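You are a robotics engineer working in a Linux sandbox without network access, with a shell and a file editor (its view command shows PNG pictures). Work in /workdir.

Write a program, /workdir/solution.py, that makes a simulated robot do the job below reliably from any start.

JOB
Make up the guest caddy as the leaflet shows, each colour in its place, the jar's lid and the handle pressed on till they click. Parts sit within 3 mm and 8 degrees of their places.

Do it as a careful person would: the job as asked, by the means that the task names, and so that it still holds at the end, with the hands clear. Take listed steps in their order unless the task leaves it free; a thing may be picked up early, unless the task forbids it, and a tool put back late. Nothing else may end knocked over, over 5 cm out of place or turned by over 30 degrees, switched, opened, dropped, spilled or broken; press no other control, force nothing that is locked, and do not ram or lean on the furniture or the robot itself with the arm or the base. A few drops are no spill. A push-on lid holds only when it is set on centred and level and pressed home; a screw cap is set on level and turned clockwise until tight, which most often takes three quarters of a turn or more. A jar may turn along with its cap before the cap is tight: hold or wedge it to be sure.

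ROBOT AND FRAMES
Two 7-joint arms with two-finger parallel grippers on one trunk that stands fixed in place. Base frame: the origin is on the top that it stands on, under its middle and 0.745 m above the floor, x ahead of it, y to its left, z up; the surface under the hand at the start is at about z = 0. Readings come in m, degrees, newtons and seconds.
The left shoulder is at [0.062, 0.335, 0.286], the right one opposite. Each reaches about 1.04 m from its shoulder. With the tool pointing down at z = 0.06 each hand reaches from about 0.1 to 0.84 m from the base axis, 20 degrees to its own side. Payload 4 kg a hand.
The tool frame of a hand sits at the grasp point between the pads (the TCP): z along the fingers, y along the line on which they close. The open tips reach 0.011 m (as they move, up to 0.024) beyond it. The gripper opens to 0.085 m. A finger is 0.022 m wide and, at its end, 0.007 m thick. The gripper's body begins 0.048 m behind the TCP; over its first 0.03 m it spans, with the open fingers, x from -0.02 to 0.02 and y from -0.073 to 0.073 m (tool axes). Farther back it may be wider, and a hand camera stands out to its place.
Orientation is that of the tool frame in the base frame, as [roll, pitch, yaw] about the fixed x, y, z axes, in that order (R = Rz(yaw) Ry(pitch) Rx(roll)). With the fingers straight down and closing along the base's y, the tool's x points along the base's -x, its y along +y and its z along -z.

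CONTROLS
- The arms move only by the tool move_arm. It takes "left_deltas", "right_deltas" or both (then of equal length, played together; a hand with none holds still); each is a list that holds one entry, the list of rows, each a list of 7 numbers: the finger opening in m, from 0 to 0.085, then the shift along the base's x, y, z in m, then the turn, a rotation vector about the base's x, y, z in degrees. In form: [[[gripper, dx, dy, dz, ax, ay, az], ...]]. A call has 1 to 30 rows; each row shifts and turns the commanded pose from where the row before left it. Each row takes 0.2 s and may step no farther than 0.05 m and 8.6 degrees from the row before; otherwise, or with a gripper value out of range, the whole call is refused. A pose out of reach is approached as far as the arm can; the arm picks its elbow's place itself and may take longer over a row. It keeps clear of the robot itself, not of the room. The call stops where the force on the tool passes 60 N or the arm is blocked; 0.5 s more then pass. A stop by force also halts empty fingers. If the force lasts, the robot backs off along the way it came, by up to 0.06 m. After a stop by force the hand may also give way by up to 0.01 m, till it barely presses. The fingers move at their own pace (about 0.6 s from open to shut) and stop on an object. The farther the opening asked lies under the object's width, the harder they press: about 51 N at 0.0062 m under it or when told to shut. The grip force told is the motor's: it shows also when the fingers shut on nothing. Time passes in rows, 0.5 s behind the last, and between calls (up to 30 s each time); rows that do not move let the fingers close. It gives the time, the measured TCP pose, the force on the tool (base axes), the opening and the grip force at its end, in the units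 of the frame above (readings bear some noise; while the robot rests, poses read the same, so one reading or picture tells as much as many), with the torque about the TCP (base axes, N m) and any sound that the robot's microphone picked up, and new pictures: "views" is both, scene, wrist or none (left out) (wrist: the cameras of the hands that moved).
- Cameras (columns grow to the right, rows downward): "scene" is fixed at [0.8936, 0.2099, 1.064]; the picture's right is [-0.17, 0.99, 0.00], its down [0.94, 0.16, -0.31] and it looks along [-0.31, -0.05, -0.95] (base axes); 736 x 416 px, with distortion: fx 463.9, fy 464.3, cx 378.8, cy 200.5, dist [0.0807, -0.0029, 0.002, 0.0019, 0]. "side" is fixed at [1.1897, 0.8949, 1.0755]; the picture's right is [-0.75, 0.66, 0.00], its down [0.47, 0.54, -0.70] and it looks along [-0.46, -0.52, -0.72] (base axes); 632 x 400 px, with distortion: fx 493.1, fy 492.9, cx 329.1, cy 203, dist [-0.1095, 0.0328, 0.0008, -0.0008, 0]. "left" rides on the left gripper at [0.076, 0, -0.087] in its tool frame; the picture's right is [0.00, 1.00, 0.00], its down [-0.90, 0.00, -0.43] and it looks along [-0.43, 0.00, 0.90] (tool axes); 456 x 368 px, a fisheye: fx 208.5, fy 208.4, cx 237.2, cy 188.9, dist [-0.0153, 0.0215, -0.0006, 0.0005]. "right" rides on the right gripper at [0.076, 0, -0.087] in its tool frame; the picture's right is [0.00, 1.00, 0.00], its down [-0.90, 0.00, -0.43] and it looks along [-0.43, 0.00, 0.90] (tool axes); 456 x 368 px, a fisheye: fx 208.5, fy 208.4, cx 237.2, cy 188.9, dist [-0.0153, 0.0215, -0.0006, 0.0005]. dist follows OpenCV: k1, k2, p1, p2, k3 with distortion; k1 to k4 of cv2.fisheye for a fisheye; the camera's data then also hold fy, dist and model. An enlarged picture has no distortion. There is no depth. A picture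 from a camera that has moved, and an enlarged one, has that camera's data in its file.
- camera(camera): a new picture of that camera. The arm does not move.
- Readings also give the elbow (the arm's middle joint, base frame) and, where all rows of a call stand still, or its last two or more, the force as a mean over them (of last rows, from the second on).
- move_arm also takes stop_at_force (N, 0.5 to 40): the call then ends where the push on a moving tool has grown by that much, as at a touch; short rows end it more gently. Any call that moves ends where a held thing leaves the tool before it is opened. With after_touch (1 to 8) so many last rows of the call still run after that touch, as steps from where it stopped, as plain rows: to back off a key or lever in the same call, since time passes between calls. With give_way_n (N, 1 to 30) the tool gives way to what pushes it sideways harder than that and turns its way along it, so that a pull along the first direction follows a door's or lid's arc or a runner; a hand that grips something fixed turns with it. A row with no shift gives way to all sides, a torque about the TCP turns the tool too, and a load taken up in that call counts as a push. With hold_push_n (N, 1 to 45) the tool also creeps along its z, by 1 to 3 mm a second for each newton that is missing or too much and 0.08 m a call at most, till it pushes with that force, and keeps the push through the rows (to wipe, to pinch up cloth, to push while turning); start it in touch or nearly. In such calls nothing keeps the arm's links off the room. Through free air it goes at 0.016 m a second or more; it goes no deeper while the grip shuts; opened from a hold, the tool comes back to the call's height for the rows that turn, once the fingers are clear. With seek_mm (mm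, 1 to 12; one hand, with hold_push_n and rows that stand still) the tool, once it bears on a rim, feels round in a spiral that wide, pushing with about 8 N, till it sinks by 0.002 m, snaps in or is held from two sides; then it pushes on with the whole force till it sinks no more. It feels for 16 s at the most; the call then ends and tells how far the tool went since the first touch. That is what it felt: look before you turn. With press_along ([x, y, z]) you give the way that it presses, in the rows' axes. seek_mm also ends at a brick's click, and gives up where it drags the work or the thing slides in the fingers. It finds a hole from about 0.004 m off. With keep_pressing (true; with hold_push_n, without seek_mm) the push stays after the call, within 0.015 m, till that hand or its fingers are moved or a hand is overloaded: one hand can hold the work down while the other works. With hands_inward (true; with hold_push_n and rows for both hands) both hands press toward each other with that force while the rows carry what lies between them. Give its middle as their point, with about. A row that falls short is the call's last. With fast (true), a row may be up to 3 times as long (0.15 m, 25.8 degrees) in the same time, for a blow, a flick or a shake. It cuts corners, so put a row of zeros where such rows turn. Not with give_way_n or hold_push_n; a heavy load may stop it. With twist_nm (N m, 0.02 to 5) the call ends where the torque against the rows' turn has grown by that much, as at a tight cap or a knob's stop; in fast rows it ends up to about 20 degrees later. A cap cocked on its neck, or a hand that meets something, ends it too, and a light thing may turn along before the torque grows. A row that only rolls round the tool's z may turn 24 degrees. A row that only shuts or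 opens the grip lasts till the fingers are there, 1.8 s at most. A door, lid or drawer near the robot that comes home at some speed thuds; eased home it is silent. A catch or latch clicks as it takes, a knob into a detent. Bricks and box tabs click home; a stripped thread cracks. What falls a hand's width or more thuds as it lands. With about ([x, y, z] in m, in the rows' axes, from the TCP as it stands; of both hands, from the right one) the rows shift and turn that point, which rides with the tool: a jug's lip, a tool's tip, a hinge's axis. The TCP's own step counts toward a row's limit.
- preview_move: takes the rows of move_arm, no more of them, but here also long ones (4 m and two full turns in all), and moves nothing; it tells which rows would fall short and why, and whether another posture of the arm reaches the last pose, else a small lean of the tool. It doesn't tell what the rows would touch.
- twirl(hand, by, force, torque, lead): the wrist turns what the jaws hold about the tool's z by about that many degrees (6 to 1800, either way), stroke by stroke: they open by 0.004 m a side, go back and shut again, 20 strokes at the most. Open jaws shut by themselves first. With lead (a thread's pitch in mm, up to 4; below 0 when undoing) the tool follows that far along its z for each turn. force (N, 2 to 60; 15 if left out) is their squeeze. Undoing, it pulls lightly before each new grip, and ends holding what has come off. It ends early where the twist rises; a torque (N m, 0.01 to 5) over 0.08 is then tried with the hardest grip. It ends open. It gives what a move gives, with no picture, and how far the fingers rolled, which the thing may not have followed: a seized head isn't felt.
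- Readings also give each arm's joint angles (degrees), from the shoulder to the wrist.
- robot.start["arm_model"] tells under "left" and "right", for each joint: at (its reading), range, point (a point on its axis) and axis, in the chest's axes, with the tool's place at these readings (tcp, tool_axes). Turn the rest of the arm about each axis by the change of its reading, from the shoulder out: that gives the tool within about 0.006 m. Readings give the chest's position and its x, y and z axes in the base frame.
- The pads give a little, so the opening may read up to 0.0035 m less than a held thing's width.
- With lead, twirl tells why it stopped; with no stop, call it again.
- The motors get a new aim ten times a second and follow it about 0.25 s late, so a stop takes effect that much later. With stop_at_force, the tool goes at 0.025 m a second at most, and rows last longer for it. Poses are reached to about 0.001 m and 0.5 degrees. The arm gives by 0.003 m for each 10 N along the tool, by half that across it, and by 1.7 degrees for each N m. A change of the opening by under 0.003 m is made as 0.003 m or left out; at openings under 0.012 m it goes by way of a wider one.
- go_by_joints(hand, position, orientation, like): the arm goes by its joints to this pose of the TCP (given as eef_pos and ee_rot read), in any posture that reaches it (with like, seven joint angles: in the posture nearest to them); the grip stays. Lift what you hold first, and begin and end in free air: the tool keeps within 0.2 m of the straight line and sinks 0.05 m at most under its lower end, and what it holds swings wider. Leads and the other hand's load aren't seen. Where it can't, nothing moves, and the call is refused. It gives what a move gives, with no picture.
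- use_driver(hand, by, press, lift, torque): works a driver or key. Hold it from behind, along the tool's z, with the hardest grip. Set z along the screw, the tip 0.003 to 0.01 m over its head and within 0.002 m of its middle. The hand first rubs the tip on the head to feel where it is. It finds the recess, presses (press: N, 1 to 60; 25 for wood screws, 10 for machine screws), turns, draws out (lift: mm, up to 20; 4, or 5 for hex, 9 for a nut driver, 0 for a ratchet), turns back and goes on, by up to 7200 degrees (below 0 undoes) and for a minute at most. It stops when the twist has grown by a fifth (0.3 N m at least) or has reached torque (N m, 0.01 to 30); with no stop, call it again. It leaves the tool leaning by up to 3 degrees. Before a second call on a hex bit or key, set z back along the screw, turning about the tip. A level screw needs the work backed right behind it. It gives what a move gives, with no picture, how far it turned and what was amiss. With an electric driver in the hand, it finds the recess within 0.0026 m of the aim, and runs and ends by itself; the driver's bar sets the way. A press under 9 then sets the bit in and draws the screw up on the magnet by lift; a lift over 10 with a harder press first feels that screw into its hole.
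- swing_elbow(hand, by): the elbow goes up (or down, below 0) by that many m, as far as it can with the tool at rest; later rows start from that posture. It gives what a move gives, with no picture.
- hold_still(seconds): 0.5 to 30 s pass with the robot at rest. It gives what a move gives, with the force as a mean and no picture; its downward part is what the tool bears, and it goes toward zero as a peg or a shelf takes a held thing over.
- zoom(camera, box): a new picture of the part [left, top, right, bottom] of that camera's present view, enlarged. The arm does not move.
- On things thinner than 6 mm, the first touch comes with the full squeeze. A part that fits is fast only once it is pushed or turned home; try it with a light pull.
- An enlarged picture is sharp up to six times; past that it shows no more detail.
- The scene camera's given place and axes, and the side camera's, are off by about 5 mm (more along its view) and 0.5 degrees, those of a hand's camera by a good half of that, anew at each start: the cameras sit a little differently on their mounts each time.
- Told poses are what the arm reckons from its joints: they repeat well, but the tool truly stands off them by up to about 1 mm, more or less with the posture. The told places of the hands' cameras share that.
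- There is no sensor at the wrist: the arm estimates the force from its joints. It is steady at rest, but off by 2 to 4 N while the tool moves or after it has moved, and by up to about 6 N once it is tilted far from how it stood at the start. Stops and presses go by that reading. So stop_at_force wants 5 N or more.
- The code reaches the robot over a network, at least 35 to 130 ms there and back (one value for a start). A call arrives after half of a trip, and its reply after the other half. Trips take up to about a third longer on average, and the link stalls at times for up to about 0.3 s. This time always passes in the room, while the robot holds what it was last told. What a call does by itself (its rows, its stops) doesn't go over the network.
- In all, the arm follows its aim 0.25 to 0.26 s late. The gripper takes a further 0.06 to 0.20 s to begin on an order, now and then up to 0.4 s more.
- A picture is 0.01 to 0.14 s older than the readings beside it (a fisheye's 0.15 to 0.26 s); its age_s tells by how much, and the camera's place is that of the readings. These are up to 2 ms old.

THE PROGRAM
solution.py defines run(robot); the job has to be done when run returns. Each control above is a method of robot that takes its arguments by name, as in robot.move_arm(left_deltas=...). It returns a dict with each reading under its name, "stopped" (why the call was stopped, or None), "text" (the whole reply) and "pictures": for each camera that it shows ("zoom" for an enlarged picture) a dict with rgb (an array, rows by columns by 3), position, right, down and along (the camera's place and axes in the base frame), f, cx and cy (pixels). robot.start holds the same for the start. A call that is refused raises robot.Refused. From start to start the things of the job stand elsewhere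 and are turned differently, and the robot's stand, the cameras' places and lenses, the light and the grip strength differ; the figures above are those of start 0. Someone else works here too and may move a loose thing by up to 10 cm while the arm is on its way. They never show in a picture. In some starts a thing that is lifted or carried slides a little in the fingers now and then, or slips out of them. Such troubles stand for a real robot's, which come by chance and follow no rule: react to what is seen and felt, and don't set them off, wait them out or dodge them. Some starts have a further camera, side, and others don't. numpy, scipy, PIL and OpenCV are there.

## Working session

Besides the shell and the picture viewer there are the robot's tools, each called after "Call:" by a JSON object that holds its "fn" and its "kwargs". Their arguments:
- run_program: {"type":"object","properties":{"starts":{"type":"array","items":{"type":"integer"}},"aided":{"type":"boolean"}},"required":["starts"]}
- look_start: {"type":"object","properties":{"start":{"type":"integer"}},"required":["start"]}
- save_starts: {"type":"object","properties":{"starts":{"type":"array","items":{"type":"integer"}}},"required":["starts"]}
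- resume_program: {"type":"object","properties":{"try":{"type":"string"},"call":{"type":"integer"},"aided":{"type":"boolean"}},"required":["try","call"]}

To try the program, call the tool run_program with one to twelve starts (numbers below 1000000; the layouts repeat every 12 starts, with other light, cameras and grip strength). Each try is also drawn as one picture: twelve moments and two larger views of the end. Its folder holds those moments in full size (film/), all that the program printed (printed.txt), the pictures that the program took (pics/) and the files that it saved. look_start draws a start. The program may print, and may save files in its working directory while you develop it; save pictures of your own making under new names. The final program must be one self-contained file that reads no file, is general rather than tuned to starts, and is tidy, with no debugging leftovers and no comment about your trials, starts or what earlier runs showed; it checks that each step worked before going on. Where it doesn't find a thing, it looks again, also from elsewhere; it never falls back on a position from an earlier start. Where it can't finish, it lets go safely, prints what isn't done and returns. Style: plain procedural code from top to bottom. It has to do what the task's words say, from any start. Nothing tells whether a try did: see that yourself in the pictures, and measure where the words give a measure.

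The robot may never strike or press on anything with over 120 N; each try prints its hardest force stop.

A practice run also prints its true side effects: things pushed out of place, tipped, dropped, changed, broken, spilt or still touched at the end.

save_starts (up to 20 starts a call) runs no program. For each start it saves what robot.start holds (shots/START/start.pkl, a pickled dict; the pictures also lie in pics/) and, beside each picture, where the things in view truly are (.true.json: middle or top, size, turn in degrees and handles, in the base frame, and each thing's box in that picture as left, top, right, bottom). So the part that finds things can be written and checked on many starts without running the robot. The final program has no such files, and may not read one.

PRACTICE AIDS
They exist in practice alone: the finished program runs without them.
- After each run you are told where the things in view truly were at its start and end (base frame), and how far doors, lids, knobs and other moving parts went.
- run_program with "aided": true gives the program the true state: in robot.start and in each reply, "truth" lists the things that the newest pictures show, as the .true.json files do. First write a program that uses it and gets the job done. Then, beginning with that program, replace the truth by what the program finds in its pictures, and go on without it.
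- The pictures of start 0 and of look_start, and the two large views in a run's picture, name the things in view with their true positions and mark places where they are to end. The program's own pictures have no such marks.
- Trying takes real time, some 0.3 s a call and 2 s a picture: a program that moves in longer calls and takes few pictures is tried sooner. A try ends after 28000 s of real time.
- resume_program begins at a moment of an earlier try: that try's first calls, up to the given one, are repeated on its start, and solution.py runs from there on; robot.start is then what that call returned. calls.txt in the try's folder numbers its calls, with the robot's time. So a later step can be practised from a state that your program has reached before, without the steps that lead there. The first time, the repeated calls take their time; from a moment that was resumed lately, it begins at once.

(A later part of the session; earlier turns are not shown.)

```bash
cd /workdir && cat src/30_motion.py src/40_plan.py
```

```text
# ---------------------------------------------------------------- moving

SLIDE = 0.016


def tool_pose(hand):
    pose = np.eye(4)
    pose[:3, :3] = Rotation.from_euler("xyz", state.now[hand + "_ee_rot"], degrees=True).as_matrix()
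    pose[:3, 3] = state.now[hand + "_eef_pos"]
    return pose


def other_hand(hand):
    return HANDS[hand == "left"]


def width_of(hand):
    return float(np.clip(state.now[hand + "_width"], 0, OPEN))


def step_between(start, end):
    return np.r_[end[:3, 3] - start[:3, 3], turn_between(start, end)]


def stepped(pose, step):
    """The pose shifted by step[:3] and turned in its place by step[3:] (degrees), in base axes."""
    pose = pose.copy()
    pose[:3, :3] = Rotation.from_rotvec(step[3:], degrees=True).as_matrix() @ pose[:3, :3]
    pose[:3, 3] += step[:3]
    return pose


def send(hand, steps, **options):
    """One call of the arm, with the opening that the hand was last given. Returns why it stopped."""
    rows = [[float(state.opening[hand]), *map(float, step)] for step in steps]
    ask("move_arm", **{hand + "_deltas": [rows]}, views="none", **options)
    return state.now["stopped"]


def wrist_of(pose):
    return carry(pose, (0, 0, -HAND_LENGTH))


def high_elbow(hand, pose):
    """The highest place that the elbow can have with the tool at that pose."""
    axis = wrist_of(pose) - SHOULDER[hand]
    length = np.linalg.norm(axis)
    axis, along = axis / length, (UPPER_ARM ** 2 - FOREARM ** 2 + length ** 2) / (2 * length)
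    up = UP - axis[2] * axis
    return SHOULDER[hand] + along * axis + np.sqrt(max(UPPER_ARM ** 2 - along ** 2, 0)) * up / np.linalg.norm(up)


def lift_elbow(hand):
    """Swings the elbow back up when it has sagged to the side, where the arm could brush the leaflet."""
    elbow, axis = state.now[hand + "_elbow"] - SHOULDER[hand], wrist_of(tool_pose(hand)) - SHOULDER[hand]
    axis /= np.linalg.norm(axis)
    out = elbow - (elbow @ axis) * axis
    sag = np.linalg.norm(out) * np.hypot(*axis[:2]) - out[2]
    if sag > 0.012:
        ask("swing_elbow", hand=hand, by=float(sag))


def spaced(poses):
    """The steps from pose to pose, cut to what the arm takes in one row."""
    steps = []
    for step in map(step_between, poses, poses[1:]):
        count = int(max(np.linalg.norm(step[:3]) / 0.035, np.linalg.norm(step[3:]) / 7)) + 1
        steps += [step / count] * count
    return steps


def follow(hand, poses):
    """Moves the tool through free air, straight from pose to pose. Returns why it stopped, if it did."""
    path = list(accumulate(spaced([tool_pose(hand), *poses]), stepped, initial=tool_pose(hand)))
    for leg in np.array_split(path[1:], len(path) // 18 + 1):
        if send(hand, spaced([tool_pose(hand), *leg])):
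            return state.now["stopped"]
        lift_elbow(hand)
    return None


def settle(hand, goal, within=0.25):
    """Brings the tool exactly to a pose in free air, to within so many mm.

    The arm skips steps under a millimetre or half a degree, so it goes out and comes back.
    """
    detour = np.array([3 * MM, 3 * MM, 5 * MM, 1.5, 1.5, 1.5])
    for _ in range(5):
        miss = step_between(tool_pose(hand), goal)
        if np.abs(miss[:3] * (1, 1, 0.5)).max() < within * MM and np.abs(miss[3:]).max() < within / 2:
            return
        path = [tool_pose(hand), stepped(goal, detour), raised(goal, detour[2]), raised(goal, detour[2] / 2), goal, goal]
        if send(hand, spaced(path)):
            return


def creep(hand, shift, force):
    """Goes by that shift, slowly at both ends, or till it meets that force. Returns why it stopped, if it did."""
    depth = np.linalg.norm(shift)
    shares = np.ones(int(np.clip(depth / (2.2 * MM), 1, 26)))
    shares[8:-4] += max(0, depth / (2.2 * MM) - len(shares)) / max(1, len(shares) - 12)
    return send(hand, np.outer(shares / shares.sum(), np.r_[shift, 0, 0, 0]), stop_at_force=force)


def draw(hand, shift):
    """Goes by that shift at an easy pace, as out of a hole."""
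    count = int(np.linalg.norm(shift) / 0.008) + 1
    return send(hand, np.tile(np.r_[shift, 0, 0, 0] / count, (count, 1)))


def pause(hand):
    send(hand, np.zeros((2, 6)))


def set_opening(hand, opening):
    state.opening[hand] = float(np.clip(opening, 0, OPEN))
    pause(hand)


def bearing(hand, point):
    return np.degrees(np.arctan2(*(point[:2] - SHOULDER[hand][:2])[::-1]))


def wrist_turn(hand, pose):
    """The tool's heading from the arm's line, from -360 to 0; the wrist's stop lies at both ends."""
    return (yaw_of(pose) - bearing(hand, wrist_of(pose))) % 360 - 360


def stretch(hand, pose):
    return np.linalg.norm(wrist_of(pose) - SHOULDER[hand])


def reaches(hand, pose):
    """Whether the arm gets there with its elbow up and its wrist's joints clear of their stops."""
    if not 0.3 < stretch(hand, pose) < ARM_REACH:
        return False
    x, y, z = (wrist_of(pose) - high_elbow(hand, pose)) @ pose[:3, :3] / FOREARM
    return -0.38 < z < 0.97 and abs(np.arctan2(y, x)) < 160 * DEG


def leaflet_gap(hand, pose):
    """How near the middle line of the arm comes to the leaflet."""
    joints = carry(inverse(state.tray), [SHOULDER[hand], high_elbow(hand, pose), wrist_of(pose)])
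    return LEAFLET.query(np.linspace(joints[:2], joints[1:], 15))[0].min()


def top_points(shape, pose, spacing=3 * MM):
    """Points all over the upward faces of a model."""
    found = []
    for piece in filter(extent, shape):
        middle, half = extent(piece)
        k = np.abs(pose[2, :3]).argmax()
        spans = [np.linspace(-h, h, int(2 * h / spacing) + 2) for h in half]
        spans[k] = half[k] * np.sign(pose[2, k])
        points = np.stack(np.meshgrid(*spans), -1).reshape(-1, 3)
        if piece[0] in ("rod", "drum") and piece[4] == k:
            flat = np.arange(3) != k
            points[:, flat] *= piece[2] / np.maximum(np.linalg.norm(points[:, flat], axis=1), piece[2])[:, None]
        found.append(middle + points)
    return carry(pose, np.vstack(found))


def frame_points(shape):
    """Points along the edges of the boxes round a model's pieces."""
    boxes = [("box", *extent(piece)) for piece in shape if extent(piece)]
    return outline(boxes, None, 0.012)[0]


def standing_models(without=None):
    """Model and pose of the tray and of every part that has been found and is not in a hand."""
    parts = [p for p in state.parts if p.pose is not None and p is not without and not p.hand]
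    return [(SHAPES["tray"], state.tray)] + [(SHAPES[p.kind], p.pose) for p in parts]


def load_of(hand):
    return next((part for part in state.parts if part.hand == hand), None)


def obstacles(without=None):
    """Points on top of all that the working hand has to keep clear of, the other hand with a load included."""
    models = standing_models(without) + [(STANDS["tray"], state.tray)]
    models += [(STANDS[part.kind], part.stand) for part in state.parts if part.stand is not None]
    for part in state.parts:
        if part.hand not in (None, state.working):
            models.append((gripper_shape(part.width), part.pose @ inverse(part.in_hand)))
            models += [(SHAPES[part.kind], part.pose)] * (part is not without)
    leaflet = [carry(state.tray, LEAFLET.data - (back, 0, 0)) for back in (0, 0.05, 0.1)]
    return np.vstack([top_points(*model) for model in models] + leaflet)


def route(hand, goal, grounds):
    """Poses from here to the goal, high enough for the hand and its load, which may slide, to clear the ground."""
    start, load = tool_pose(hand), load_of(hand)
    body = frame_points(gripper_shape(state.opening[hand]))
    if load:
        carried = carry(load.in_hand, frame_points(SHAPES[load.kind]))
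        body = np.vstack([body, carried, carried - SLIDE * start[2, :3]])
    roll = state.now[hand + "_joint angles"][6]
    turn, told_turn = wrist_turn(hand, start), -180 - roll if hand == "left" else roll - 180
    turn += 360 * round((told_turn - turn) / 360)
    spin = bearing(hand, wrist_of(goal)) + wrist_turn(hand, goal) - bearing(hand, wrist_of(start)) - turn
    rest = step_between(stepped(start, np.r_[0, 0, 0, 0, 0, spin]), goal)
    count = int(max(np.linalg.norm(rest[:2]) / 0.025, abs(spin) / 6, np.linalg.norm(rest[3:]) / 4)) + 2
    poses = [stepped(stepped(stepped(start, np.r_[0, 0, 0, 0, 0, spin]), rest * share),
                     np.r_[0, 0, 0, 0, 0, spin * (share - 1)]) for share in np.linspace(0, 1, count)]
    heights = []
    for pose in poses:
        points = carry(pose, body)
        cells = np.clip((points[:, :2] / 0.005 + 250).astype(int), 0, 499)
        heights.append(pose[2, 3] + (grounds[cells[:, 0], cells[:, 1]] - points[:, 2]).max() + 0.015)
    heights[0], heights[-1] = max(heights[0], start[2, 3]), max(heights[-1], goal[2, 3])
    heights = np.minimum(np.maximum.accumulate(heights), np.maximum.accumulate(heights[::-1])[::-1])
    return [raised(pose, height - pose[2, 3]) for pose, height in zip(poses, heights)] + [goal]


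def ground_map():
    """Heights of all that stands on the table, in cells of 5 mm, spread by a safe margin."""
    grounds = np.full((500, 500), state.least_height, np.float32)
    points = obstacles()
    cells = np.clip((points[:, :2] / 0.005 + 250).astype(int), 0, 499)
    np.maximum.at(grounds, tuple(cells.T), points[:, 2])
    return cv2.dilate(grounds, cv2.getStructuringElement(cv2.MORPH_ELLIPSE, (11, 11)))


def travel(hand, goal):
    """Goes to the goal over all that is in the way, and higher after a stop. Ends early if the load is lost."""
    for extra in (0, 0.04, 0.08):
        stop = follow(hand, route(hand, goal, ground_map() + extra))
        if not stop or "left the tool" in stop:
            return
    raise Stuck("the arm is blocked")


def parking_pose(hand):
    side = np.sign(SHOULDER[hand][1])
    return pointing_down(0.38, side * 0.6, 0.36, side * 40 - 90)


def use(hand):
    """Makes this the working hand and gets the other one out of its way, unless that holds a part out to it."""
    if state.working not in (None, hand) and not load_of(state.working):
        travel(state.working, parking_pose(state.working))
    state.working = hand


def viewing_pose(hand, point, height, turn, ahead=0.03):
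    """A pose from which the hand's camera sees the point, with the wrist turned that far."""
    pose = pointing_down(*point[:2], height, bearing(hand, point) + turn)
    pose = pose @ frame(-ahead)
    away = pose[:2, 3] - SHOULDER[hand][:2]
    limit = np.sqrt((ARM_REACH - 0.003) ** 2 - (height + HAND_LENGTH - SHOULDER[hand][2]) ** 2)
    pose[:2, 3] = SHOULDER[hand][:2] + away * np.clip(np.linalg.norm(away), 0.3, limit) / np.linalg.norm(away)
    return pose


# ---------------------------------------------------------------- truing the cameras on the tray

def see_tray(camera):
    """The tray's pose as a camera sees it, how well the model fits, and the view.

    One edge of a wall is easily taken for the other, so the fit is also tried a wall's thickness aside.
    """
    shape = SHAPES["tray"]
    view = look_at(camera, box_round(shape, state.tray, 0.03))
    pose = fit(shape, state.tray, [view], (28, 28, 12, 1, 1, 5))[0]
    fits = [fit(shape, pose @ frame(x, y), [view], (5, 5, 5, 0.6, 0.6, 1)) for x, y in product((0, -0.009, 0.009), repeat=2)]
    return (*max(fits, key=lambda found: found[1]), view)


def true_hand_camera(hand):
    """Finds how the camera sits on the hand, and the tray's place, from looks at four headings."""
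    shape = SHAPES["tray"]
    marks = np.array([(x, y, 0.03) for x in (-0.07, 0, 0.07) for y in (-0.13, 0, 0.13)])
    fits = []
    for turn, along in ((-45, 0.05), (-135, -0.05), (-225, 0.05), (-315, -0.05)):
        travel(hand, viewing_pose(hand, carry(state.tray, (0, along, 0)), 0.21, turn))
        pause(hand)
        fits.append(see_tray(hand))
        if fits[-1][1] > SEEN:
            state.tray = frame(*fits[-1][0][:2, 3], MAT_Z, yaw_of(fits[-1][0]))
    views = [view for _, _, view in fits]
    for doubt in ((4, 4, 3, 0.6, 0.6, 0.8), (2, 2, 2, 0.5, 0.5, 0.5), (1, 1, 1, 0.3, 0.3, 0.3)):
        least = max(SEEN, max(support for _, support, _ in fits) - 0.13)
        sights = [(view, project(view.lens, view.pose, carry(pose, marks))) for pose, support, view in fits if support > least]
        if len(sights) < 3:
            return False

        def misses(guess):
            points = carry(state.tray @ frame(guess[6], guess[7], 0, guess[8]), marks)
            pixels = [project(view.lens, view.told @ twist(guess[:6]), points) - seen for view, seen in sights]
            return np.r_[np.ravel(pixels), guess[:3] / (5 * MM), guess[3:6] / (0.5 * DEG)]

        guess = least_squares(misses, np.zeros(9), loss="soft_l1", f_scale=0.5).x
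        state.mount[hand], state.tray = twist(guess[:6]), state.tray @ frame(guess[6], guess[7], 0, guess[8])
        for view in views:
            view.pose = view.told @ state.mount[hand]
        fits = [(*fit(shape, state.tray, [view], doubt), view) for view in views]
    for view in views:
        note_mat_colour(view)
    note('trued', hand, guess[:3] / MM, guess[3:6] / DEG, np.abs(misses(np.r_[guess[:6], 0, 0, 0])).max(), [round(f[1], 2) for f in fits])
    return np.abs(guess[3:6]).max() < 1.3 * DEG


def true_fixed_camera(camera):
    seen, support, view = see_tray(camera)
    if support > SEEN:
        view.pose = state.tray @ inverse(seen) @ view.pose
        state.mount[camera] = inverse(view.told) @ view.pose
        note_mat_colour(view)
    return support > SEEN


# ---------------------------------------------------------------- choosing a grasp

# Headings of the jaws in a part's frame: closing along its x, along its y, or any way.
ALONG_X, ALONG_Y, ANY_WAY = (90, 270), (0, 180), range(0, 360, 15)

# Ways to take a part from its top, the better first: the headings of the jaws, the width between
# them, and where the finger tips' middle lies: y and z (mm).
GRIPS = {
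    "long divider": [(ALONG_X, 6, y, 13) for y in (0, -15, 15, -52, 52)],
    "short divider": [(ALONG_X, 6, s * y, z) for y, z in ((19, 13), (28, 13), (45, 20)) for s in (-1, 1)],
    "bottle block": [(*across, 0, z) for z in (22, 32, 35.5) for across in ((ALONG_X, 58), (ALONG_Y, 82))],
    "brush block": [(across, 58, 0, z) for z in (22, 32, 35.5) for across in (ALONG_X, ALONG_Y)],
    "dish": [(*across, 0, z) for z in (22, 32, 35.5) for across in ((ALONG_Y, 82), (ALONG_X, 58))],
    "bottle": [(ANY_WAY, 27, 0, 37), (ANY_WAY, 27, 0, 47), (ANY_WAY, 22, 0, 68)],
    "brush": [(ALONG_Y, 9.2, 0, 106)],
    "jar": [(ANY_WAY, 56, 0, z) for z in (32, 45.5)],
    "lid": [(ANY_WAY, 55, 0, 2.5)],
    "soap": [(*across, 0, z) for z in (3, 9.5) for across in ((ALONG_X, 40), (ALONG_Y, 62))],
    "carton": [(ALONG_X, 55, 0, 50), (ALONG_X, 55, 0, 57), (ALONG_Y, 40, 0, 55)],
    "handle": [(ALONG_X, 18, 0, z) for z in (109, 115)],
}
BAR = 126

# Heights over a part's underside at which the finger tips are clear of what stands round its place (mm).
# A part that is held lower is let go there, well inside its place, and slides the last bit.
WALLS = {"bottle block": [35.5], "brush block": [35.5], "dish": [35.5], "jar": [35.5, 45.5], "bottle": [46], "soap": [7.5]}


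def first_plan(plans):
    return next(filter(None, plans), None)


def symmetries(kind):
    return [frame(yaw=yaw) for yaw in range(0, 360, 15 if kind in ROUND else 360 if kind == "brush" else 180)]


def grasps(part, lean):
    """The tool's poses in the part's frame, leaning by that much to either side, each with its width and rank.

    The tool leans about the jaws' line, but about the bar on the handle.
    """
    for rank, (headings, width, y, z) in enumerate(GRIPS[part.kind]):
        z = max(z, 2.3 + 11 * np.sin(lean * DEG))
        pivot, axis = (BAR, 0) if part.kind == "handle" else (z, 1)
        for heading, side in product(headings, {lean, -lean}):
            tool = frame(0, y * MM, pivot * MM, heading) @ turned(1, 180) @ turned(axis, side)
            yield backed(tool, tip_of(width * MM) - (pivot - z) * MM), width * MM, rank


def side_grasps(part):
    """Like grasps, but from the side, for a slim part that lies: across a shaft or on a divider's edges."""
    if part.kind == "brush":
        upward = np.degrees(np.arctan2(part.pose[2, 1], part.pose[2, 0]))
        spots = [(frame(0, 0, z * MM, upward + spin), rank + abs(spin) / 30) for rank, z in enumerate((45, 25, 62))
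                 for spin in (0, -15, 15, -30, 30)]
        width, rolls, depths = 0.01, (0, 180), (0.009, 0.0037)
    elif part.kind == "handle":
        spots = [(frame(0, y * MM, 0.125, yaw), abs(y) / 80) for y in (-75, 75, -100, 100) for yaw in (0, 180)]
        width, rolls, depths = 0.008, (90, 270), (0.009, 0.005)
    else:
        end = bounds(SHAPES[part.kind])[1][1]
        spots = [(frame(yaw=yaw) @ frame(0, s * share * end, 0.017), rank) for rank, share in enumerate((0.8, 0.67, 0.55))
                 for s in (-1, 1) for yaw in (0, 180)]
        width, rolls, depths = 0.034, (90, 270), (0.009, 0.0018)
    for (spot_, rank), roll, depth in product(spots, rolls, depths):
        for lean in (0, -25, 25) if part.kind == "brush" else (0,):
            tips = spot_ @ turned(1, lean - 90) @ frame(yaw=roll)
            yield backed(tips, tip_of(width) - depth), width, rank / 2 + abs(lean) / 25 + (depth < 0.009) / 2


def clearance(tool, width, opening, points):
    """The least gap between the points and the room that the hand sweeps on its way to that pose.

    A gap ahead of the hand counts fourfold, as the way in is watched by force.
    """
    near = np.linalg.norm(points[:, :2] - tool[:2, 3], axis=1) < 0.13 + 0.3 * np.hypot(*tool[:2, 2])
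    local = carry(inverse(tool), points[near]) - (0, 0, tip_of(width) - tip_of(opening))
    least = 0.01
    for _, middle, half in gripper_shape(opening):
        gap = np.abs(local - middle) - half
        gap[:, 2] = 4 * (local[:, 2] - middle[2] - half[2])
        corners = carry(tool, middle + CORNERS * half + (0, 0, tip_of(width) - tip_of(opening)))
        least = min(least, gap.max(1).min(initial=1), 4 * (corners[:, 2].min() - ground_under(corners.mean(0))))
    return least


def ease(hand, tool, width, opening, points):
    """How well the hand can work at a pose: above 0 if it can, and higher with room and reach to spare."""
    wound = abs(wrist_turn(hand, tool) + 180)
    if tool[2, 2] > -0.6 or wound > 160 or not (reaches(hand, tool) and reaches(hand, raised(tool, 0.06))):
        return -1.0
    gap = min(clearance(tool, width, opening, points) / MM, (leaflet_gap(hand, tool) - 0.055) / MM / 4)
    if gap < 0.3:
        return -1.0
    return 3 + min(gap, 5) - max(0, stretch(hand, tool) - 0.6) * 10 - max(0, wound - 110) / 60 - wound / 1000


def release_opening(width):
    return float(np.clip(width + 5 * MM, 0.013, OPEN))


def ways_to_take(part, pose, choices, hands):
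    """Those of the grasps with which one of the hands can take the part at that pose."""
    points, ways = obstacles(part), []
    for hand in hands:
        for grasp, width, rank in choices:
            for opening in (min(OPEN, width + 13 * MM), min(OPEN, width + 6 * MM)):
                taking = ease(hand, pose @ grasp, width, opening, points)
                if taking > 0:
                    ways.append(SimpleNamespace(part=part, pose=pose, hand=hand, grasp=grasp, width=width, rank=rank,
                                                opening=opening, taking=taking + 150 * (opening - width)))
    return ways


def best_plan(ways, goals, purpose):
    """The best pair of a way to take a part and a goal to put it at, or None."""
    points, best, known = ways and obstacles(ways[0].part), None, {}
    for way in ways:
        tips = carry(way.grasp, (0, 0, tip_of(way.width)))[2]
        for goal, wall in product(goals, WALLS.get(way.part.kind, [0]) if purpose == "place" else [0]):
            slide = max(0, wall * MM - tips)
            tool = raised(goal @ way.grasp, slide)
            key = (way.hand, way.width, *np.rint(tool[:3].ravel() * 5000).astype(int))
            if key not in known:
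                known[key] = ease(way.hand, tool, way.width, release_opening(way.width), points)
            merit = min(way.taking, known[key] + 2) + 0.3 * (way.taking + known[key]) - way.rank - 30 * slide
            merit += (way.hand == state.working) / 2 - np.linalg.norm(turn_between(way.pose, goal)) / 150
            if known[key] > 0 and (not best or merit > best.merit):
                best = SimpleNamespace(**vars(way), goal=goal, slide=slide, merit=merit, purpose=purpose)
    return best


def goal_of(part):
    """Where a part is to be, given where the thing that takes it is."""
    if not part.host:
        return state.tray @ part.place
    return (part.host.pose if part.host.done else goal_of(part.host)) @ part.place


def direct_plan(part, pose, hands=HANDS):
    """A way to bring the part straight to its place. The handle is taken aslant, or its bar hides its legs from the camera."""
    goals = [goal_of(part) @ turn for turn in symmetries(part.kind)]
    leans = (15, 30, 45, 0) if part.kind == "handle" else (0,)
    return first_plan(best_plan(ways_to_take(part, pose, list(grasps(part, lean)), hands), goals, "place") for lean in leans)


def free_spots(part, attitude=np.eye(4)):
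    """Poses for the part on the mat with room round them, the best first and well apart."""
    near, rest = cKDTree(obstacles(part)[:, :2]), lying(part.kind, attitude)
    x, y = np.meshgrid(np.arange(-0.11, 0.13, 0.02), np.arange(-0.38, 0.39, 0.02))
    half = box_round(SHAPES[part.kind], rest, 0).max(0)
    footprint = np.stack(np.meshgrid(np.linspace(-1, 1, 11), np.linspace(-1, 1, 11), 0), -1).reshape(-1, 3) * half
    spots = []
    for yaw in (0,) if part.kind in ROUND else (0, 90, 45, 135):
        points = np.c_[x.ravel(), y.ravel(), 0 * x.ravel()][:, None] + carry(frame(yaw=yaw), footprint)
        on_mat = (np.abs(points[..., :2] - (0.005, 0)) < (0.143, 0.404)).all(2)
        in_tray = (np.abs(points[..., :2]) < (0.08, 0.14)).all(2)
        room = near.query(carry(state.tray, points)[..., :2])[0].min(1) * (on_mat & ~in_tray).all(1)
        spots += [(min(r, 0.04) - 0.03 * np.hypot(a, b), a, b, yaw) for r, a, b in zip(room, x.flat, y.flat) if r > 0.01]
    chosen = []
    for _, a, b, yaw in sorted(spots, reverse=True):
        if all(np.hypot(a - other[0], b - other[1]) > 0.035 or yaw != other[3] for other in chosen):
            chosen.append((a, b, 0, yaw))
    return [state.tray @ frame(*spot_) @ rest for spot_ in chosen]


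def rests(part):
    """Poses in which the part can be left standing: in its own stand, or free on the mat if it stands by itself."""
    stand = [] if part.stand is None else [part.stand]
    return stand if part.kind in ("brush", "handle") else stand + free_spots(part)


def rest_plan(ways, rest):
    kind = "bottle" if ways[0].part.kind == "brush" else ways[0].part.kind
    return best_plan(ways, [rest @ turn for turn in symmetries(kind)], "rest")


def ferry_plan(part, hands=HANDS):
    """A way to stand the part upright where a hand can take it from to its place."""
    places = [rest for rest in rests(part) if np.linalg.norm((rest - part.pose)[:3, 3]) > 0.01 or tilt_of(part.pose) > 10]
    for lean in (0, 15, 30, 45)[part.kind == "handle":]:
        ways = sorted(ways_to_take(part, part.pose, list(grasps(part, lean)), hands), key=lambda way: way.rank - way.taking)
        within = [rest for rest in places if any(stretch(way.hand, raised(rest, 0.1) @ turned(1, 180)) < 0.85 for way in ways)]
        for rest in within[:60]:
            plan = rest_plan(ways[:40], rest)
            if plan and plan.merit > 5 and direct_plan(part, plan.goal):
                return plan
    return None


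def offering_way(hand, part, grasp, inward):
    """The poses by which a hand turns from pointing down till it holds the part upright out to the other, or None.

    It ends pointing that many degrees inward from straight ahead.
    """
    side = np.sign(SHOULDER[hand][1])
    tool = frame(yaw=-side * inward - np.degrees(np.arctan2(grasp[1, 2], grasp[0, 2]))) @ grasp
    tool[:3, 3] = 0.42, -0.12 * side, max(0.29, 0.37 - sum(bounds(SHAPES[part.kind]))[2] + grasp[2, 3])
    down = Rotation.align_vectors([-UP], [tool[:3, 2]])[0].as_rotvec(degrees=True)
    poses = [stepped(tool, share * np.r_[0, 0.15 * side, 0, down]) for share in np.linspace(1, 0, 10)]
    return poses if all(reaches(hand, pose) and leaflet_gap(hand, pose) > 0.075 for pose in poses) else None


def taking_over_plan(part):
    """How the working hand can take the part from the other one. A divider is set down, to be taken afresh."""
    taker = [state.working]
    return "divider" in part.kind and ferry_plan(part, taker) or direct_plan(part, part.pose, taker)


def supposing(part, working, planner, **changes):
    """What the planner would make of the part after those changes, with that hand at work."""
    before = vars(part).copy(), state.working
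    vars(part).update(changes)
    state.working = working
    plan = planner(part)
    vars(part).update(before[0])
    state.working = before[1]
    return plan


def side_ways(part):
    """The ways to take a slim part that lies, the better first."""
    ways = ways_to_take(part, part.pose, list(side_grasps(part)), HANDS) if part.kind in STANDS else []
    return sorted(ways, key=lambda way: way.rank - way.taking + 3 * (way.hand == placing_hand(part)))


def offer_plan(part):
    """A way to take a slim part that lies, so that the other hand can then take it from its top."""
    for way, inward in product(side_ways(part)[:8], (90, 110, 70)):
        poses, in_hand = offering_way(way.hand, part, way.grasp, inward), inverse(way.grasp)
        if poses and supposing(part, other_hand(way.hand), taking_over_plan, hand=way.hand, width=way.width,
                               in_hand=in_hand, pose=poses[-1] @ in_hand):
            return SimpleNamespace(**vars(way), merit=way.taking, purpose="offer", inward=inward)
    return None


def laying_plan(part):
    """A way to lay a slim part where the hand that is not to place it can take it up for the other."""
    for way in side_ways(part)[:3]:
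        attitude = turned(1, 180) @ inverse(way.grasp)
        giver = other_hand(placing_hand(part))
        spots = [spot_ for spot_ in free_spots(part, attitude) if stretch(giver, frame(*spot_[:2, 3]) @ turned(1, 180)) < 0.66]
        for spot_ in spots[:12]:
            middle = frame(*carry(spot_, bounds(SHAPES[part.kind])[0]))
            plan = best_plan([way], [middle @ frame(yaw=yaw) @ inverse(middle) @ spot_ for yaw in (0, 180)], "rest")
            if plan and supposing(part, giver, offer_plan, pose=plan.goal):
                return plan
    return None


def placing_hand(part):
    return min(HANDS, key=lambda hand: np.linalg.norm(goal_of(part)[:3, 3] - SHOULDER[hand]))


def own_plan(part):
    """The next move with the part itself toward its place, the simplest first."""
    return direct_plan(part, part.pose) or ferry_plan(part) or offer_plan(part) or laying_plan(part)


def clearing_plan(part):
    """A neighbour that stands in the way of taking the part, and a way to stand it elsewhere."""
    loose = [other for other in state.parts if other is not part and other.pose is not None and not other.done]
    for other in sorted(loose, key=lambda other: np.linalg.norm(middle_of(other) - middle_of(part)))[:4]:
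        plan = supposing(other, state.working, lambda _: own_plan(part), pose=None) and ferry_plan(other)
        if plan:
            return plan
    return None
```

```bash
cd /workdir && cat src/45_look.py src/50_job.py
```

```text
# ---------------------------------------------------------------- keeping track of the parts

def look_closely(part, *doubts):
    """Measures a part with the working hand's camera. Returns whether it is about where it was thought."""
    mark, pose = examine(part, part.pose, state.working, *doubts)
    part.pose, part.sure = (pose, True) if mark > SEEN else (part.pose, False)
    return part.sure


def view_from_above(point, radius, turn, ahead):
    """Takes the working hand over a point and gives its camera's view of what lies round it."""
    hand = state.working
    state.opening[hand] = OPEN
    travel(hand, viewing_pose(hand, point, 0.12 + 0.7 * radius, turn, ahead))
    pause(hand)
    return look_at(hand, np.r_[point[:2], 0.04] + CORNERS * (radius, radius, 0.02))


def look_after(part, *doubts):
    """Measures a part that the hand has just left. It looks across a divider, whose height and slope don't show edge on."""
    hand, point = state.working, middle_of(part)
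    if "divider" not in part.kind or tilt_of(part.pose) > 30:
        return look_closely(part, *doubts)
    turns = (yaw_of(part.pose) - bearing(hand, point) + 90) % 180 - np.array([450, 270, 90])
    turn = min(turns[(turns > -325) & (turns < -35)], key=lambda turn: abs(turn - wrist_turn(hand, tool_pose(hand))))
    travel(hand, viewing_pose(hand, point, 0.11, turn, 0))
    pause(hand)
    view = look_at(hand, box_round(SHAPES[part.kind], part.pose, 0.016))
    sunk = raised(part.pose, ground_under(point) - lowest(SHAPES[part.kind], part.pose))
    mark, pose = best_of(judge(part, pose, [view], doubt) for pose in (part.pose, sunk)
                         for doubt in ((1.5, 1.5, 2, 1, 1, 1), (4, 4, 12, 7, 7, 2)))
    part.pose, part.sure = (pose, True) if mark > SEEN else (part.pose, False)
    return part.sure


def look_round(part, point):
    """Searches for the part near a point: from above, and unless it plainly stands there, from three sides.

    Returns a mark and the likeliest pose.
    """
    distance = {hand: np.linalg.norm(point - SHOULDER[hand]) - 0.15 * (hand == state.working) for hand in HANDS}
    use(min(HANDS, key=distance.get))
    hand, middle = state.working, carry(inverse(state.tray), point)[:2]
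    turn = np.clip(wrist_turn(hand, tool_pose(hand)), -320, -40)
    view = view_from_above(point, 0.13, turn, 0.045)
    guesses = [pose for pose in (part.stand, goal_of(part)) if pose is not None]
    best = best_of(examine(part, pose, hand, (4, 4, 4, 3, 3, 20 if part.kind == "brush" else 4))
                   for pose in guesses if np.linalg.norm(pose[:2, 3] - point[:2]) < 0.05)
    if best[0] < SURE:
        best = best_of([best, search(part, [view], middle - 0.13, middle + 0.13)])
    if best[0] > SURE and tilt_of(best[1]) < 10:
        return best
    shape, findings = SHAPES[part.kind], []
    centre = frame(*bounds(shape)[0])
    point = point if best[0] < SEEN or np.linalg.norm((best[1] @ centre)[:2, 3] - point[:2]) < 0.04 else ((best[1] @ centre)[:3, 3] + point) / 2
    turns = sorted((-60, -180, -300), reverse=turn > -180)
    views = [view_from_above(point, 0.06 + bounds(shape)[1].max(), turn, -0.015) for turn in turns]
    dump('round', part, views, point, best)
    for rough in mould(part, views, point) + ([best[1]] if best[0] > 0.4 else []):
        mark, pose = judge(part, rough, views, (7, 7, 9, 12, 12, 12))
        flips = [pose @ centre @ turned(axis, 180) @ inverse(centre) for axis in range(3) if mark > 0.45]
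        findings += [judge(part, flip, views, (3, 3, 3, 4, 4, 4)) for flip in [pose] + flips]
    return best_of((mark + 0.02 * pose[2, 2], pose) for mark, pose in findings)


def find_again(part):
    """Looks for a part that is not where it was: nearby first, then all over, from one camera after another."""
    mark, pose = (0.0, None) if part.pose is None else look_round(part, middle_of(part))
    if mark < 0.7:
        use(None)
        far_mark, far_pose = search(part, far_views(*TABLE), *TABLE)
        if far_mark > SURE and tilt_of(far_pose) < 10:
            mark, pose = far_mark, far_pose
        elif far_mark > 0.45:
            mark, pose = best_of([(mark, pose), look_round(part, carry(far_pose, bounds(SHAPES[part.kind])[0]))])
    for x, y in ((x, y) for y in (0.36, 0.18, 0, -0.18, -0.36) for x in (-0.09, 0.08)):
        if mark < SEEN:
            mark, pose = look_round(part, carry(state.tray, (x, y, 0)))
    part.pose, part.sure = pose if mark > SEEN else None, True
    note('find_again', part.name, mark, part.pose is not None and step_between(np.eye(4), inverse(state.tray) @ part.pose) / (MM, MM, MM, 1, 1, 1))


def notice_moves(without):
    """Follows up the loose parts that someone has moved. Returns whether there were any."""
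    hand, moved = state.working, False
    cameras = [far_views(*TABLE), [look(hand)]]
    for part in state.parts:
        if part is without or part.done or part.pose is None or part.stand is not None:
            continue
        corners = box_round(SHAPES[part.kind], part.pose, -0.004)
        seeing = [views for views in cameras if np.any([in_sight(view, corners) for view in views], 0).mean() > 0.7]
        if not seeing or any(judge(part, part.pose, views, (4, 4, 2, 0, 0, 3))[0] > 0.7 for views in seeing):
            continue
        middle = carry(inverse(state.tray), middle_of(part))[:2]
        mark, pose = best_of(search(part, views, middle - 0.12, middle + 0.12, [np.eye(4)]) for views in cameras)
        note('  doubted', part.name, mark, pose is not None and step_between(part.pose, pose) / (MM, MM, MM, 1, 1, 1))
        if mark > 0.72 and np.abs(box_round(SHAPES[part.kind], pose, 0).mean(0) - corners.mean(0)).max() > 0.005:
            part.pose, moved = pose, True
    return moved


def measure_in_hand(part):
    """Measures how the part sits between the pads, where it may have slid or swung. Returns by how many degrees."""
    hand, shape = part.hand, SHAPES[part.kind]
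    tool = tool_pose(hand)
    pivot, cover, before = tool @ frame(z=tip_of(part.width) - 0.009), models_near(tool, part), tool @ part.in_hand
    view, roll = look_at(hand, box_round(shape, before, 0.012)), 1.8
    if part.kind == "handle":
        pivot[:3, 3], roll = carry(before, (0, 0, BAR * MM)), 7
    pose, support = fit(shape, before, [view], (3, 2, 3, roll, 3, 1.5), pivot, cover)
    if support < 0.88:
        slid = fit(shape, before, [view], (3, 2, 20, roll, 6, 1.5), pivot, cover)
        pose, support = slid if slid[1] > support + 0.08 else (pose, support)
    if support < 0.7:
        view = look_at(hand, pivot[:3, 3] + CORNERS * bounds(shape)[1].max() * 1.3)
        for swing in (0, -22, 22, -45, 45, -68, 68, -90, 90):
            swung = fit(shape, pivot @ turned(1, swing) @ inverse(pivot) @ before, [view], (8, 2, 20, 2, 14, 2), pivot, cover)
            pose, support = swung if swung[1] > max(support + 0.1, 0.76) else (pose, support)
    if support > SEEN:
        part.in_hand = inverse(tool) @ pose
    return np.linalg.norm(turn_between(before, tool @ part.in_hand))


def measure_host(part):
    """Measures the tray, or the part that takes this one, with the camera of the hand that brings it."""
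    hand, host = part.hand, part.host
    shape, pose = (SHAPES[host.kind], host.pose) if host else (SHAPES["tray"], state.tray)
    cover = [model for model in standing_models(host) if model[0] is not shape or host]
    cover.append((SHAPES[part.kind], tool_pose(hand) @ part.in_hand))
    view = look_at(hand, box_round(shape, pose, 0.004))
    fits = [fit(shape, guess, [view], (3.5, 3.5, 1.5, 0.3, 0.3, 1.5 if host else 0.7), cover=cover)
            for guess in ([pose, goal_of(host)] if host else [pose])]
    pose, support = max(fits, key=lambda found: found[1])
    if support > SEEN and host:
        host.pose = pose
    elif support > SEEN:
        state.tray = pose


def in_place(part, proud, aside=2.6):
    """Whether the part was seen at its place, standing at most so many mm too high and to the side."""
    if part.pose is None or part.hand or not part.sure:
        return False
    middle = frame(*bounds(SHAPES[part.kind])[0])
    misses = [step_between(goal_of(part) @ turn @ middle, part.pose @ middle) for turn in symmetries(part.kind)]
    return any(np.abs(miss[:2]).max() < aside * MM and -3 * MM < miss[2] < proud * MM
               and np.linalg.norm(miss[3:]) < (9 if part.kind in ROUND else 6) for miss in misses)


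# ---------------------------------------------------------------- taking and putting

# How far the jaws are told to close under a part's width (mm); cartons and soap bear less.
SQUEEZE = {"carton": 1.45, "soap": 2, "bottle": 3.5}
# How far above its place a part's underside is when it is just clear of what takes it (mm).
ENTRY = {"long divider": 26, "short divider": 34, "bottle block": 34, "brush block": 34, "dish": 34, "bottle": 44,
         "brush": 44, "jar": 44, "lid": 8, "soap": 6, "carton": 70, "handle": 28}
CLICKS = ("lid", "handle")
TRIES = 14


def overhang(part, tool, opening):
    """How far the part reaches up between the fingers, from their tips."""
    return tip_of(opening) - carry(inverse(tool) @ part.pose, frame_points(SHAPES[part.kind]))[:, 2].min()


def feels(hand, part):
    return width_of(hand) > 2.5 * MM and state.now[hand + "_finger_force"] > (0.8 if part.kind == "carton" else 3)


def close_on(hand, part, width):
    """Shuts the jaws on the part. A carton is only just squeezed, and more only if it is not felt."""
    for more in np.arange(0, 3.1, 0.5) if part.kind == "carton" else [0]:
        if more:
            set_opening(hand, width + 4 * MM)
        set_opening(hand, width - (SQUEEZE.get(part.kind, 7) + more) * MM)
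        note('grip', width_of(hand) / MM, state.now[hand + '_finger_force'])
        if feels(hand, part):
            return -4.5 * MM < width_of(hand) - width < 1.5 * MM
    return False


def grip(plan):
    """Measures the part from close by and shuts the jaws on it. Returns whether the hand has it."""
    hand, part = plan.hand, plan.part
    use(hand)
    planned = part.pose @ plan.grasp
    over = overhang(part, planned, plan.width)
    state.opening[hand] = plan.opening
    travel(hand, backed(planned, over + 0.035))
    pause(hand)
    moved = not part.hand and notice_moves(part)
    if not look_closely(part, (6, 6, 3, 1.5, 1.5, 25 if part.kind == "brush" else 4), (25, 25, 4, 3, 3, 20)):
        return False
    if part.stand is not None and np.linalg.norm((part.pose - part.stand)[:3, 3]) < 0.006 and tilt_of(part.pose) < 3:
        part.stand = frame(*part.pose[:2, 3], MAT_Z, yaw_of(part.pose))
    grasp = part.pose @ plan.grasp
    if moved or np.abs(step_between(planned, grasp) / (4 * MM, 4 * MM, 4 * MM, 4, 4, 4)).max() > 1:
        return False
    follow(hand, [backed(grasp, over + 0.008)])
    settle(hand, backed(grasp, over + 0.008), 0.4)
    stop = creep(hand, grasp[:3, 3] - tool_pose(hand)[:3, 3], 7)
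    miss = step_between(np.eye(4), inverse(grasp) @ tool_pose(hand))
    if stop and miss[2] < -2 * MM or not close_on(hand, part, plan.width):
        set_opening(hand, plan.opening)
        draw(hand, -(over + 0.02) * grasp[:3, 2])
        part.sure = False
        return False
    part.hand, part.width = hand, plan.width
    part.in_hand = inverse(plan.grasp @ stepped(np.eye(4), miss * (1, 0, 1, 0, 1, 0)))
    part.pose = tool_pose(hand) @ part.in_hand
    return True


def still_held(part):
    """Whether the hand still has the part; if not, it is taken to lie somewhere under the hand."""
    if part.hand and not feels(part.hand, part):
        part.pose, part.hand, part.sure = tool_pose(part.hand) @ part.in_hand, None, False
        note('LOST', part.name, step_between(np.eye(4), inverse(state.tray) @ part.pose) / (MM, MM, MM, 1, 1, 1))
    return part.hand is not None


def let_go(part, slide=0.0):
    """Opens the jaws, draws the hand off the part and measures where that has come to stand."""
    hand, tool = part.hand, tool_pose(part.hand)
    part.pose, part.hand = raised(tool @ part.in_hand, -slide), None
    set_opening(hand, release_opening(part.width))
    draw(hand, -(overhang(part, tool, part.width) + slide + 0.03) * tool[:3, 2])
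    pause(hand)
    look_after(part, (1.2, 1.2, 1.2, 1, 1, 1), (4, 4, 8, 3, 3, 4))


def put(plan):
    """Brings the held part over the plan's goal, lines it up by sight and lowers it. It stays in the hand if that fails."""
    hand, part, goal, final = plan.hand, plan.part, plan.goal, plan.purpose == "place"
    turn = inverse(goal_of(part)) @ goal
    entry = ENTRY[part.kind] * MM if final else 0.03 if part.stand is not None else 0.008
    travel(hand, raised(goal @ inverse(part.in_hand), entry + 0.022))
    for attempt in range(3):
        pause(hand)
        if not still_held(part) or measure_in_hand(part) > 14:
            return
        if final:
            measure_host(part)
            goal = goal_of(part) @ turn
        tool = goal @ inverse(part.in_hand)
        slide = plan.slide and max(0, (goal @ plan.grasp - tool)[2, 3] + plan.slide)
        beyond = 8 * MM if part.kind == "handle" else max(0, 1.8 * MM - slide) - slide
        settle(hand, raised(tool, entry + 0.008), 0.25 if entry > 0.01 or final else 0.8)
        creep(hand, -UP * (tool_pose(hand)[2, 3] - tool[2, 3] + beyond), 7 if final else 5)
        short = tool_pose(hand)[2, 3] - tool[2, 3] - slide
        if final and "divider" in part.kind and 0.8 * MM < short < 16.3 * MM:
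            note('put', part.name, 'short', short / MM)
            creep(hand, -UP * (short + 5 * MM), 16)
            short = np.clip(tool_pose(hand)[2, 3] - tool[2, 3], -MM, 0)
        note('put', part.name, 'short', short / MM, 'slide', slide / MM, 'off', step_between(tool, tool_pose(hand)) / (MM, MM, MM, 1, 1, 1), state.now[hand + '_force'])
        if not still_held(part):
            return
        if -6 * MM < short < (9 if part.kind in CLICKS or attempt or not final else 5) * MM:
            return let_go(part, slide)
        draw(hand, UP * (entry + 0.015 - slide - short))


def put_aside(part):
    """Gets the held part out of the hand: upright on a rest if it can, else as it hangs, down onto free mat."""
    hand = part.hand
    for _ in range(2):
        way = SimpleNamespace(part=part, pose=tool_pose(hand) @ part.in_hand, hand=hand, grasp=inverse(part.in_hand),
                              width=part.width, rank=0, taking=10)
        plan = first_plan(rest_plan([way], rest) for rest in rests(part))
        if plan:
            put(plan)
        if not part.hand:
            return
    tools = [pointing_down(*spot_[:2, 3], 0.16, bearing(hand, spot_[:3, 3]) - 180) for spot_ in free_spots(part)]
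    tools = [tool for tool in tools if reaches(hand, tool)]
    if tools:
        travel(hand, tools[0])
    creep(hand, -UP * min(0.3, tool_pose(hand)[2, 3] - MAT_Z - tip_of(part.width) - 2 * MM), 5)
    let_go(part)


def hand_over(part, inward):
    """Holds the part out upright for the other hand, which takes it from above. Returns that hand's plan, or None."""
    giver, taker = part.hand, other_hand(part.hand)
    pause(giver)
    measure_in_hand(part)
    way = offering_way(giver, part, inverse(part.in_hand), inward)
    if not way:
        return None
    travel(giver, way[0])
    follow(giver, way[1:])
    pause(giver)
    for _ in range(4):
        if not still_held(part):
            break
        measure_in_hand(part)
        part.pose = tool_pose(giver) @ part.in_hand
        use(taker)
        plan = taking_over_plan(part)
        note('plan over', plan and (plan.purpose, plan.merit, plan.grasp[:3, 3]))
        if plan and grip(plan):
            set_opening(giver, width_of(giver) + 0.02)
            draw(giver, -0.05 * way[-1][:3, 2])
            backs = np.linspace((0, 0.1, 0), (0, 0.2, 0.06), len(way)) * (1, np.sign(SHOULDER[giver][1]), 1)
            follow(giver, [frame(*back) @ pose for back, pose in zip(backs, way[::-1])])
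            state.working = giver
            use(taker)
            return plan
    if state.working == taker:
        travel(taker, parking_pose(taker))
    state.working = giver
    follow(giver, way[::-1])
    return None


def carry_out(plan):
    """Takes the plan's part and puts it where the plan says. The hand is empty afterward."""
    part = plan.part
    if not grip(plan):
        return
    state.clicks = 0
    draw(plan.hand, 0.04 * UP)
    if still_held(part) and plan.purpose == "offer":
        plan = hand_over(part, plan.inward)
    if still_held(part) and plan:
        put(plan)
    if still_held(part):
        put_aside(part)


def press_home(part):
    """Presses on the part's middle with shut fingers, harder and harder, till it clicks or bottoms out.

    The arm yields outward as it pushes, so each step takes that back, and it leaves the way it came.
    Returns how far above its place the part was felt to stand at the end.
    """
    hand = state.working
    height = sum(bounds(SHAPES[part.kind]))[2]
    top = carry(part.pose, (0, 0, height))
    tool = pointing_down(*top[:2], top[2] + tip_of(0), yaw_of(tool_pose(hand)))
    state.opening[hand] = 0
    follow(hand, [raised(tool, 0.03)])
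    pause(hand)
    settle(hand, raised(tool, 0.008), 0.5)
    idle = np.array(state.now[hand + "_force"])
    creep(hand, -0.012 * UP, 5)
    outward = np.array([np.cos(bearing(hand, top) * DEG), np.sin(bearing(hand, top) * DEG)])
    steps = []
    while len(steps) < 22:
        force = state.now[hand + "_force"] - idle
        note('press', force, step_between(tool, tool_pose(hand)) / (MM, MM, MM, 1, 1, 1), state.clicks)
        if force[2] > (30 if part.kind not in CLICKS else 8 if state.clicks else 52):
            break
        back = top[:2] - tool_pose(hand)[:2, 3] + 0.15 * MM * force[:2] - 0.8 * MM * outward
        steps.append(np.r_[np.clip(back, -2.5 * MM, 2.5 * MM), -2.2 * MM, 0, 0, 0])
        if send(hand, [steps[-1], np.zeros(6)]):
            break
    proud = carry(tool_pose(hand), (0, 0, tip_of(0)))[2] - height - goal_of(part)[2, 3]
    note('felt proud', proud / MM)
    send(hand, [-step for step in steps[::-1]] + [np.r_[0.005 * UP, 0, 0, 0]] * 5)
    set_opening(hand, OPEN)
    look_after(part, (3, 3, 4, 2, 2, 1), (3, 3, 16, 4, 4, 1))
    return proud


def seat(part):
    """Presses home a part that sits at its place and needs it. Returns whether the part is now as it should be."""
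    if part.kind in CLICKS:
        if in_place(part, 8):
            press_home(part)
            return state.clicks > 0
        return False
    if "divider" in part.kind:
        return in_place(part, 2) or in_place(part, 16) and press_home(part) < 1.5 * MM and in_place(part, 8)
    return in_place(part, 5)


def do_step(part):
    """Puts one part in its place; where it takes that, by way of a rest or after clearing a neighbour."""
    for _ in range(TRIES):
        for other in state.parts:
            if not other.sure or other is part and part.pose is None:
                find_again(other)
        if part.pose is None:
            raise Stuck(f"the {part.name} was not found")
        if not seat(part):
            plan = own_plan(part) or clearing_plan(part)
            if not plan:
                raise Stuck(f"there is no way to take the {part.name}")
            note('plan', plan.part.name, plan.purpose, plan.hand, plan.width, plan.opening, plan.merit)
            carry_out(plan)
            continue
        goal = goal_of(part)
        askew = 0 if part.kind in ROUND else (yaw_of(part.pose) - yaw_of(goal) + 90) % 180 - 90
        note('PLACE', part.name, True, step_between(goal, part.pose)[:3] / MM, 'in tray', (inverse(state.tray) @ part.pose)[:3, 3] / MM)
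        part.pose = frame(*part.pose[:2, 3], goal[2, 3], yaw_of(goal) + askew)
        part.done = part.sure = True
        return
    raise Stuck(f"the {part.name} does not go into its place")


# ---------------------------------------------------------------- the job

def list_parts():
    """The parts in the leaflet's order, each with its place in the tray or in the part that takes it."""
    parts = {}
    for name, kind, colour, host, x, y, z, yaw in (
            ("long divider", "long divider", "pine", None, 0, 0, FLOOR, 0),
            ("left short divider", "short divider", "pine", None, 0, -33.2, FLOOR, 90),
            ("right short divider", "short divider", "pine", None, 0, 33.2, FLOOR, 90),
            ("left bottle block", "bottle block", "brown", None, -33.75, -79, FLOOR, 0),
            ("right bottle block", "bottle block", "brown", None, -33.75, 79, FLOOR, 0),
            ("toothbrush block", "brush block", "slate", None, -33.75, 0, FLOOR, 0),
            ("soap dish", "dish", "white", None, 33.75, -79, FLOOR, 0),
            ("green bottle", "bottle", "green", "left bottle block", 0, -20.6, 0, 0),
            ("yellow bottle", "bottle", "yellow", "left bottle block", 0, 20.6, 0, 0),
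            ("blue bottle", "bottle", "blue", "right bottle block", 0, -20.6, 0, 0),
            ("pink bottle", "bottle", "pink", "right bottle block", 0, 20.6, 0, 0),
            ("teal toothbrush", "brush", "teal", "toothbrush block", 0, -15.3, 0, 0),
            ("red toothbrush", "brush", "red", "toothbrush block", 0, 15.3, 0, 0),
            ("jar", "jar", "speckled", None, 33.75, 0, FLOOR, 0),
            ("soap", "soap", "lavender", "soap dish", 0, 0, 38, 0),
            ("jar's lid", "lid", "bamboo", "jar", 0, 0, 52.3, 0),
            ("orange carton", "carton", "orange", None, 33.75, 58, FLOOR, 0),
            ("white carton", "carton", "white", None, 33.75, 100, FLOOR, 0),
            ("handle", "handle", "bamboo", None, 0, 0, 8, 0)):
        parts[name] = SimpleNamespace(name=name, kind=kind, colour=colour, host=parts.get(host), pose=None, stand=None,
                                      hand=None, sure=True, done=False, place=frame(x * MM, y * MM, z * MM, yaw))
    return list(parts.values())


def begin(robot):
    state.robot, state.now, state.working, state.clicks = robot, dict(robot.start), None, 0
    state.opening = {hand: OPEN for hand in HANDS}
    state.mount = {camera: np.eye(4) for camera in robot.start["pictures"]}
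    state.seat = {hand: inverse(tool_pose(hand)) @ told_pose(robot.start["pictures"][hand]) for hand in HANDS}
    state.mat_tints, state.least_height = {}, 0.16
    state.parts = list_parts()


def survey():
    """Parks the hands, finds the tray, trues the cameras on it and finds the parts."""
    for hand in HANDS:
        start, park = tool_pose(hand), parking_pose(hand)
        park[:3, :3] = start[:3, :3]
        follow(hand, [raised(start, max(0, park[2, 3] - start[2, 3])), park])
    state.tray = spot_tray(look("scene"))[0]
    seen = see_tray("scene")[0]
    state.tray = frame(*seen[:2, 3], MAT_Z, yaw_of(seen))
    for hand in HANDS[::-1]:
        use(hand)
        if not any(true_hand_camera(hand) for _ in range(3)):
            raise Stuck("the tray was not found")
    use(None)
    if not any(true_fixed_camera("scene") for _ in range(3)):
        raise Stuck("the scene camera does not show the tray")
    views = far_views(*TABLE)
    for part in state.parts[-1:] + state.parts[:-1]:
        mark, pose = search(part, views, *TABLE)
        part.pose = pose if mark > SEEN else None
        note('found', part.name, mark, part.pose is not None and (inverse(state.tray) @ part.pose)[:3, 3] / MM)
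    for part in state.parts:
        if part.pose is None:
            find_again(part)
    for kind in ("short divider", "bottle block"):
        first, second = [part for part in state.parts if part.kind == kind]
        if first.pose is not None and second.pose is not None and (inverse(state.tray) @ (first.pose - second.pose))[1, 3] > 0:
            first.pose, second.pose = second.pose, first.pose
    for part in state.parts:
        if part.kind in STANDS and part.pose is not None and tilt_of(part.pose) < 10:
            part.stand = frame(*part.pose[:2, 3], MAT_Z, yaw_of(part.pose))
    state.least_height = MAT_Z + 0.02


def look_over():
    """Looks again at the parts that a knock could have shifted in their places, and marks those to be done again."""
    for part in state.parts:
        if part.done and part.kind in ("brush", "soap", "carton"):
            if not look_closely(part, (2, 2, 2, 2, 2, 3), (6, 6, 6, 8, 8, 20)):
                find_again(part)
            part.done = in_place(part, 5, 3.2)
            note('over', part.name, part.done)


def run(robot):
    begin(robot)
    try:
        survey()
        for part in state.parts[:-1]:
            do_step(part)
        use(placing_hand(state.parts[-1]))
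        view_from_above(state.tray[:3, 3], 0.15, -180, 0.03)
        look_over()
        for part in state.parts:
            if not part.done:
                do_step(part)
    except (Stuck, robot.Refused) as trouble:
        print("Stopped:", trouble)
        print("Not done:", ", ".join(part.name for part in state.parts if not part.done))
    for part in filter(None, map(load_of, HANDS)):
        with suppress(Stuck, robot.Refused):
            use(part.hand)
            put_aside(part)
    with suppress(Stuck, robot.Refused):
        use(None)
```

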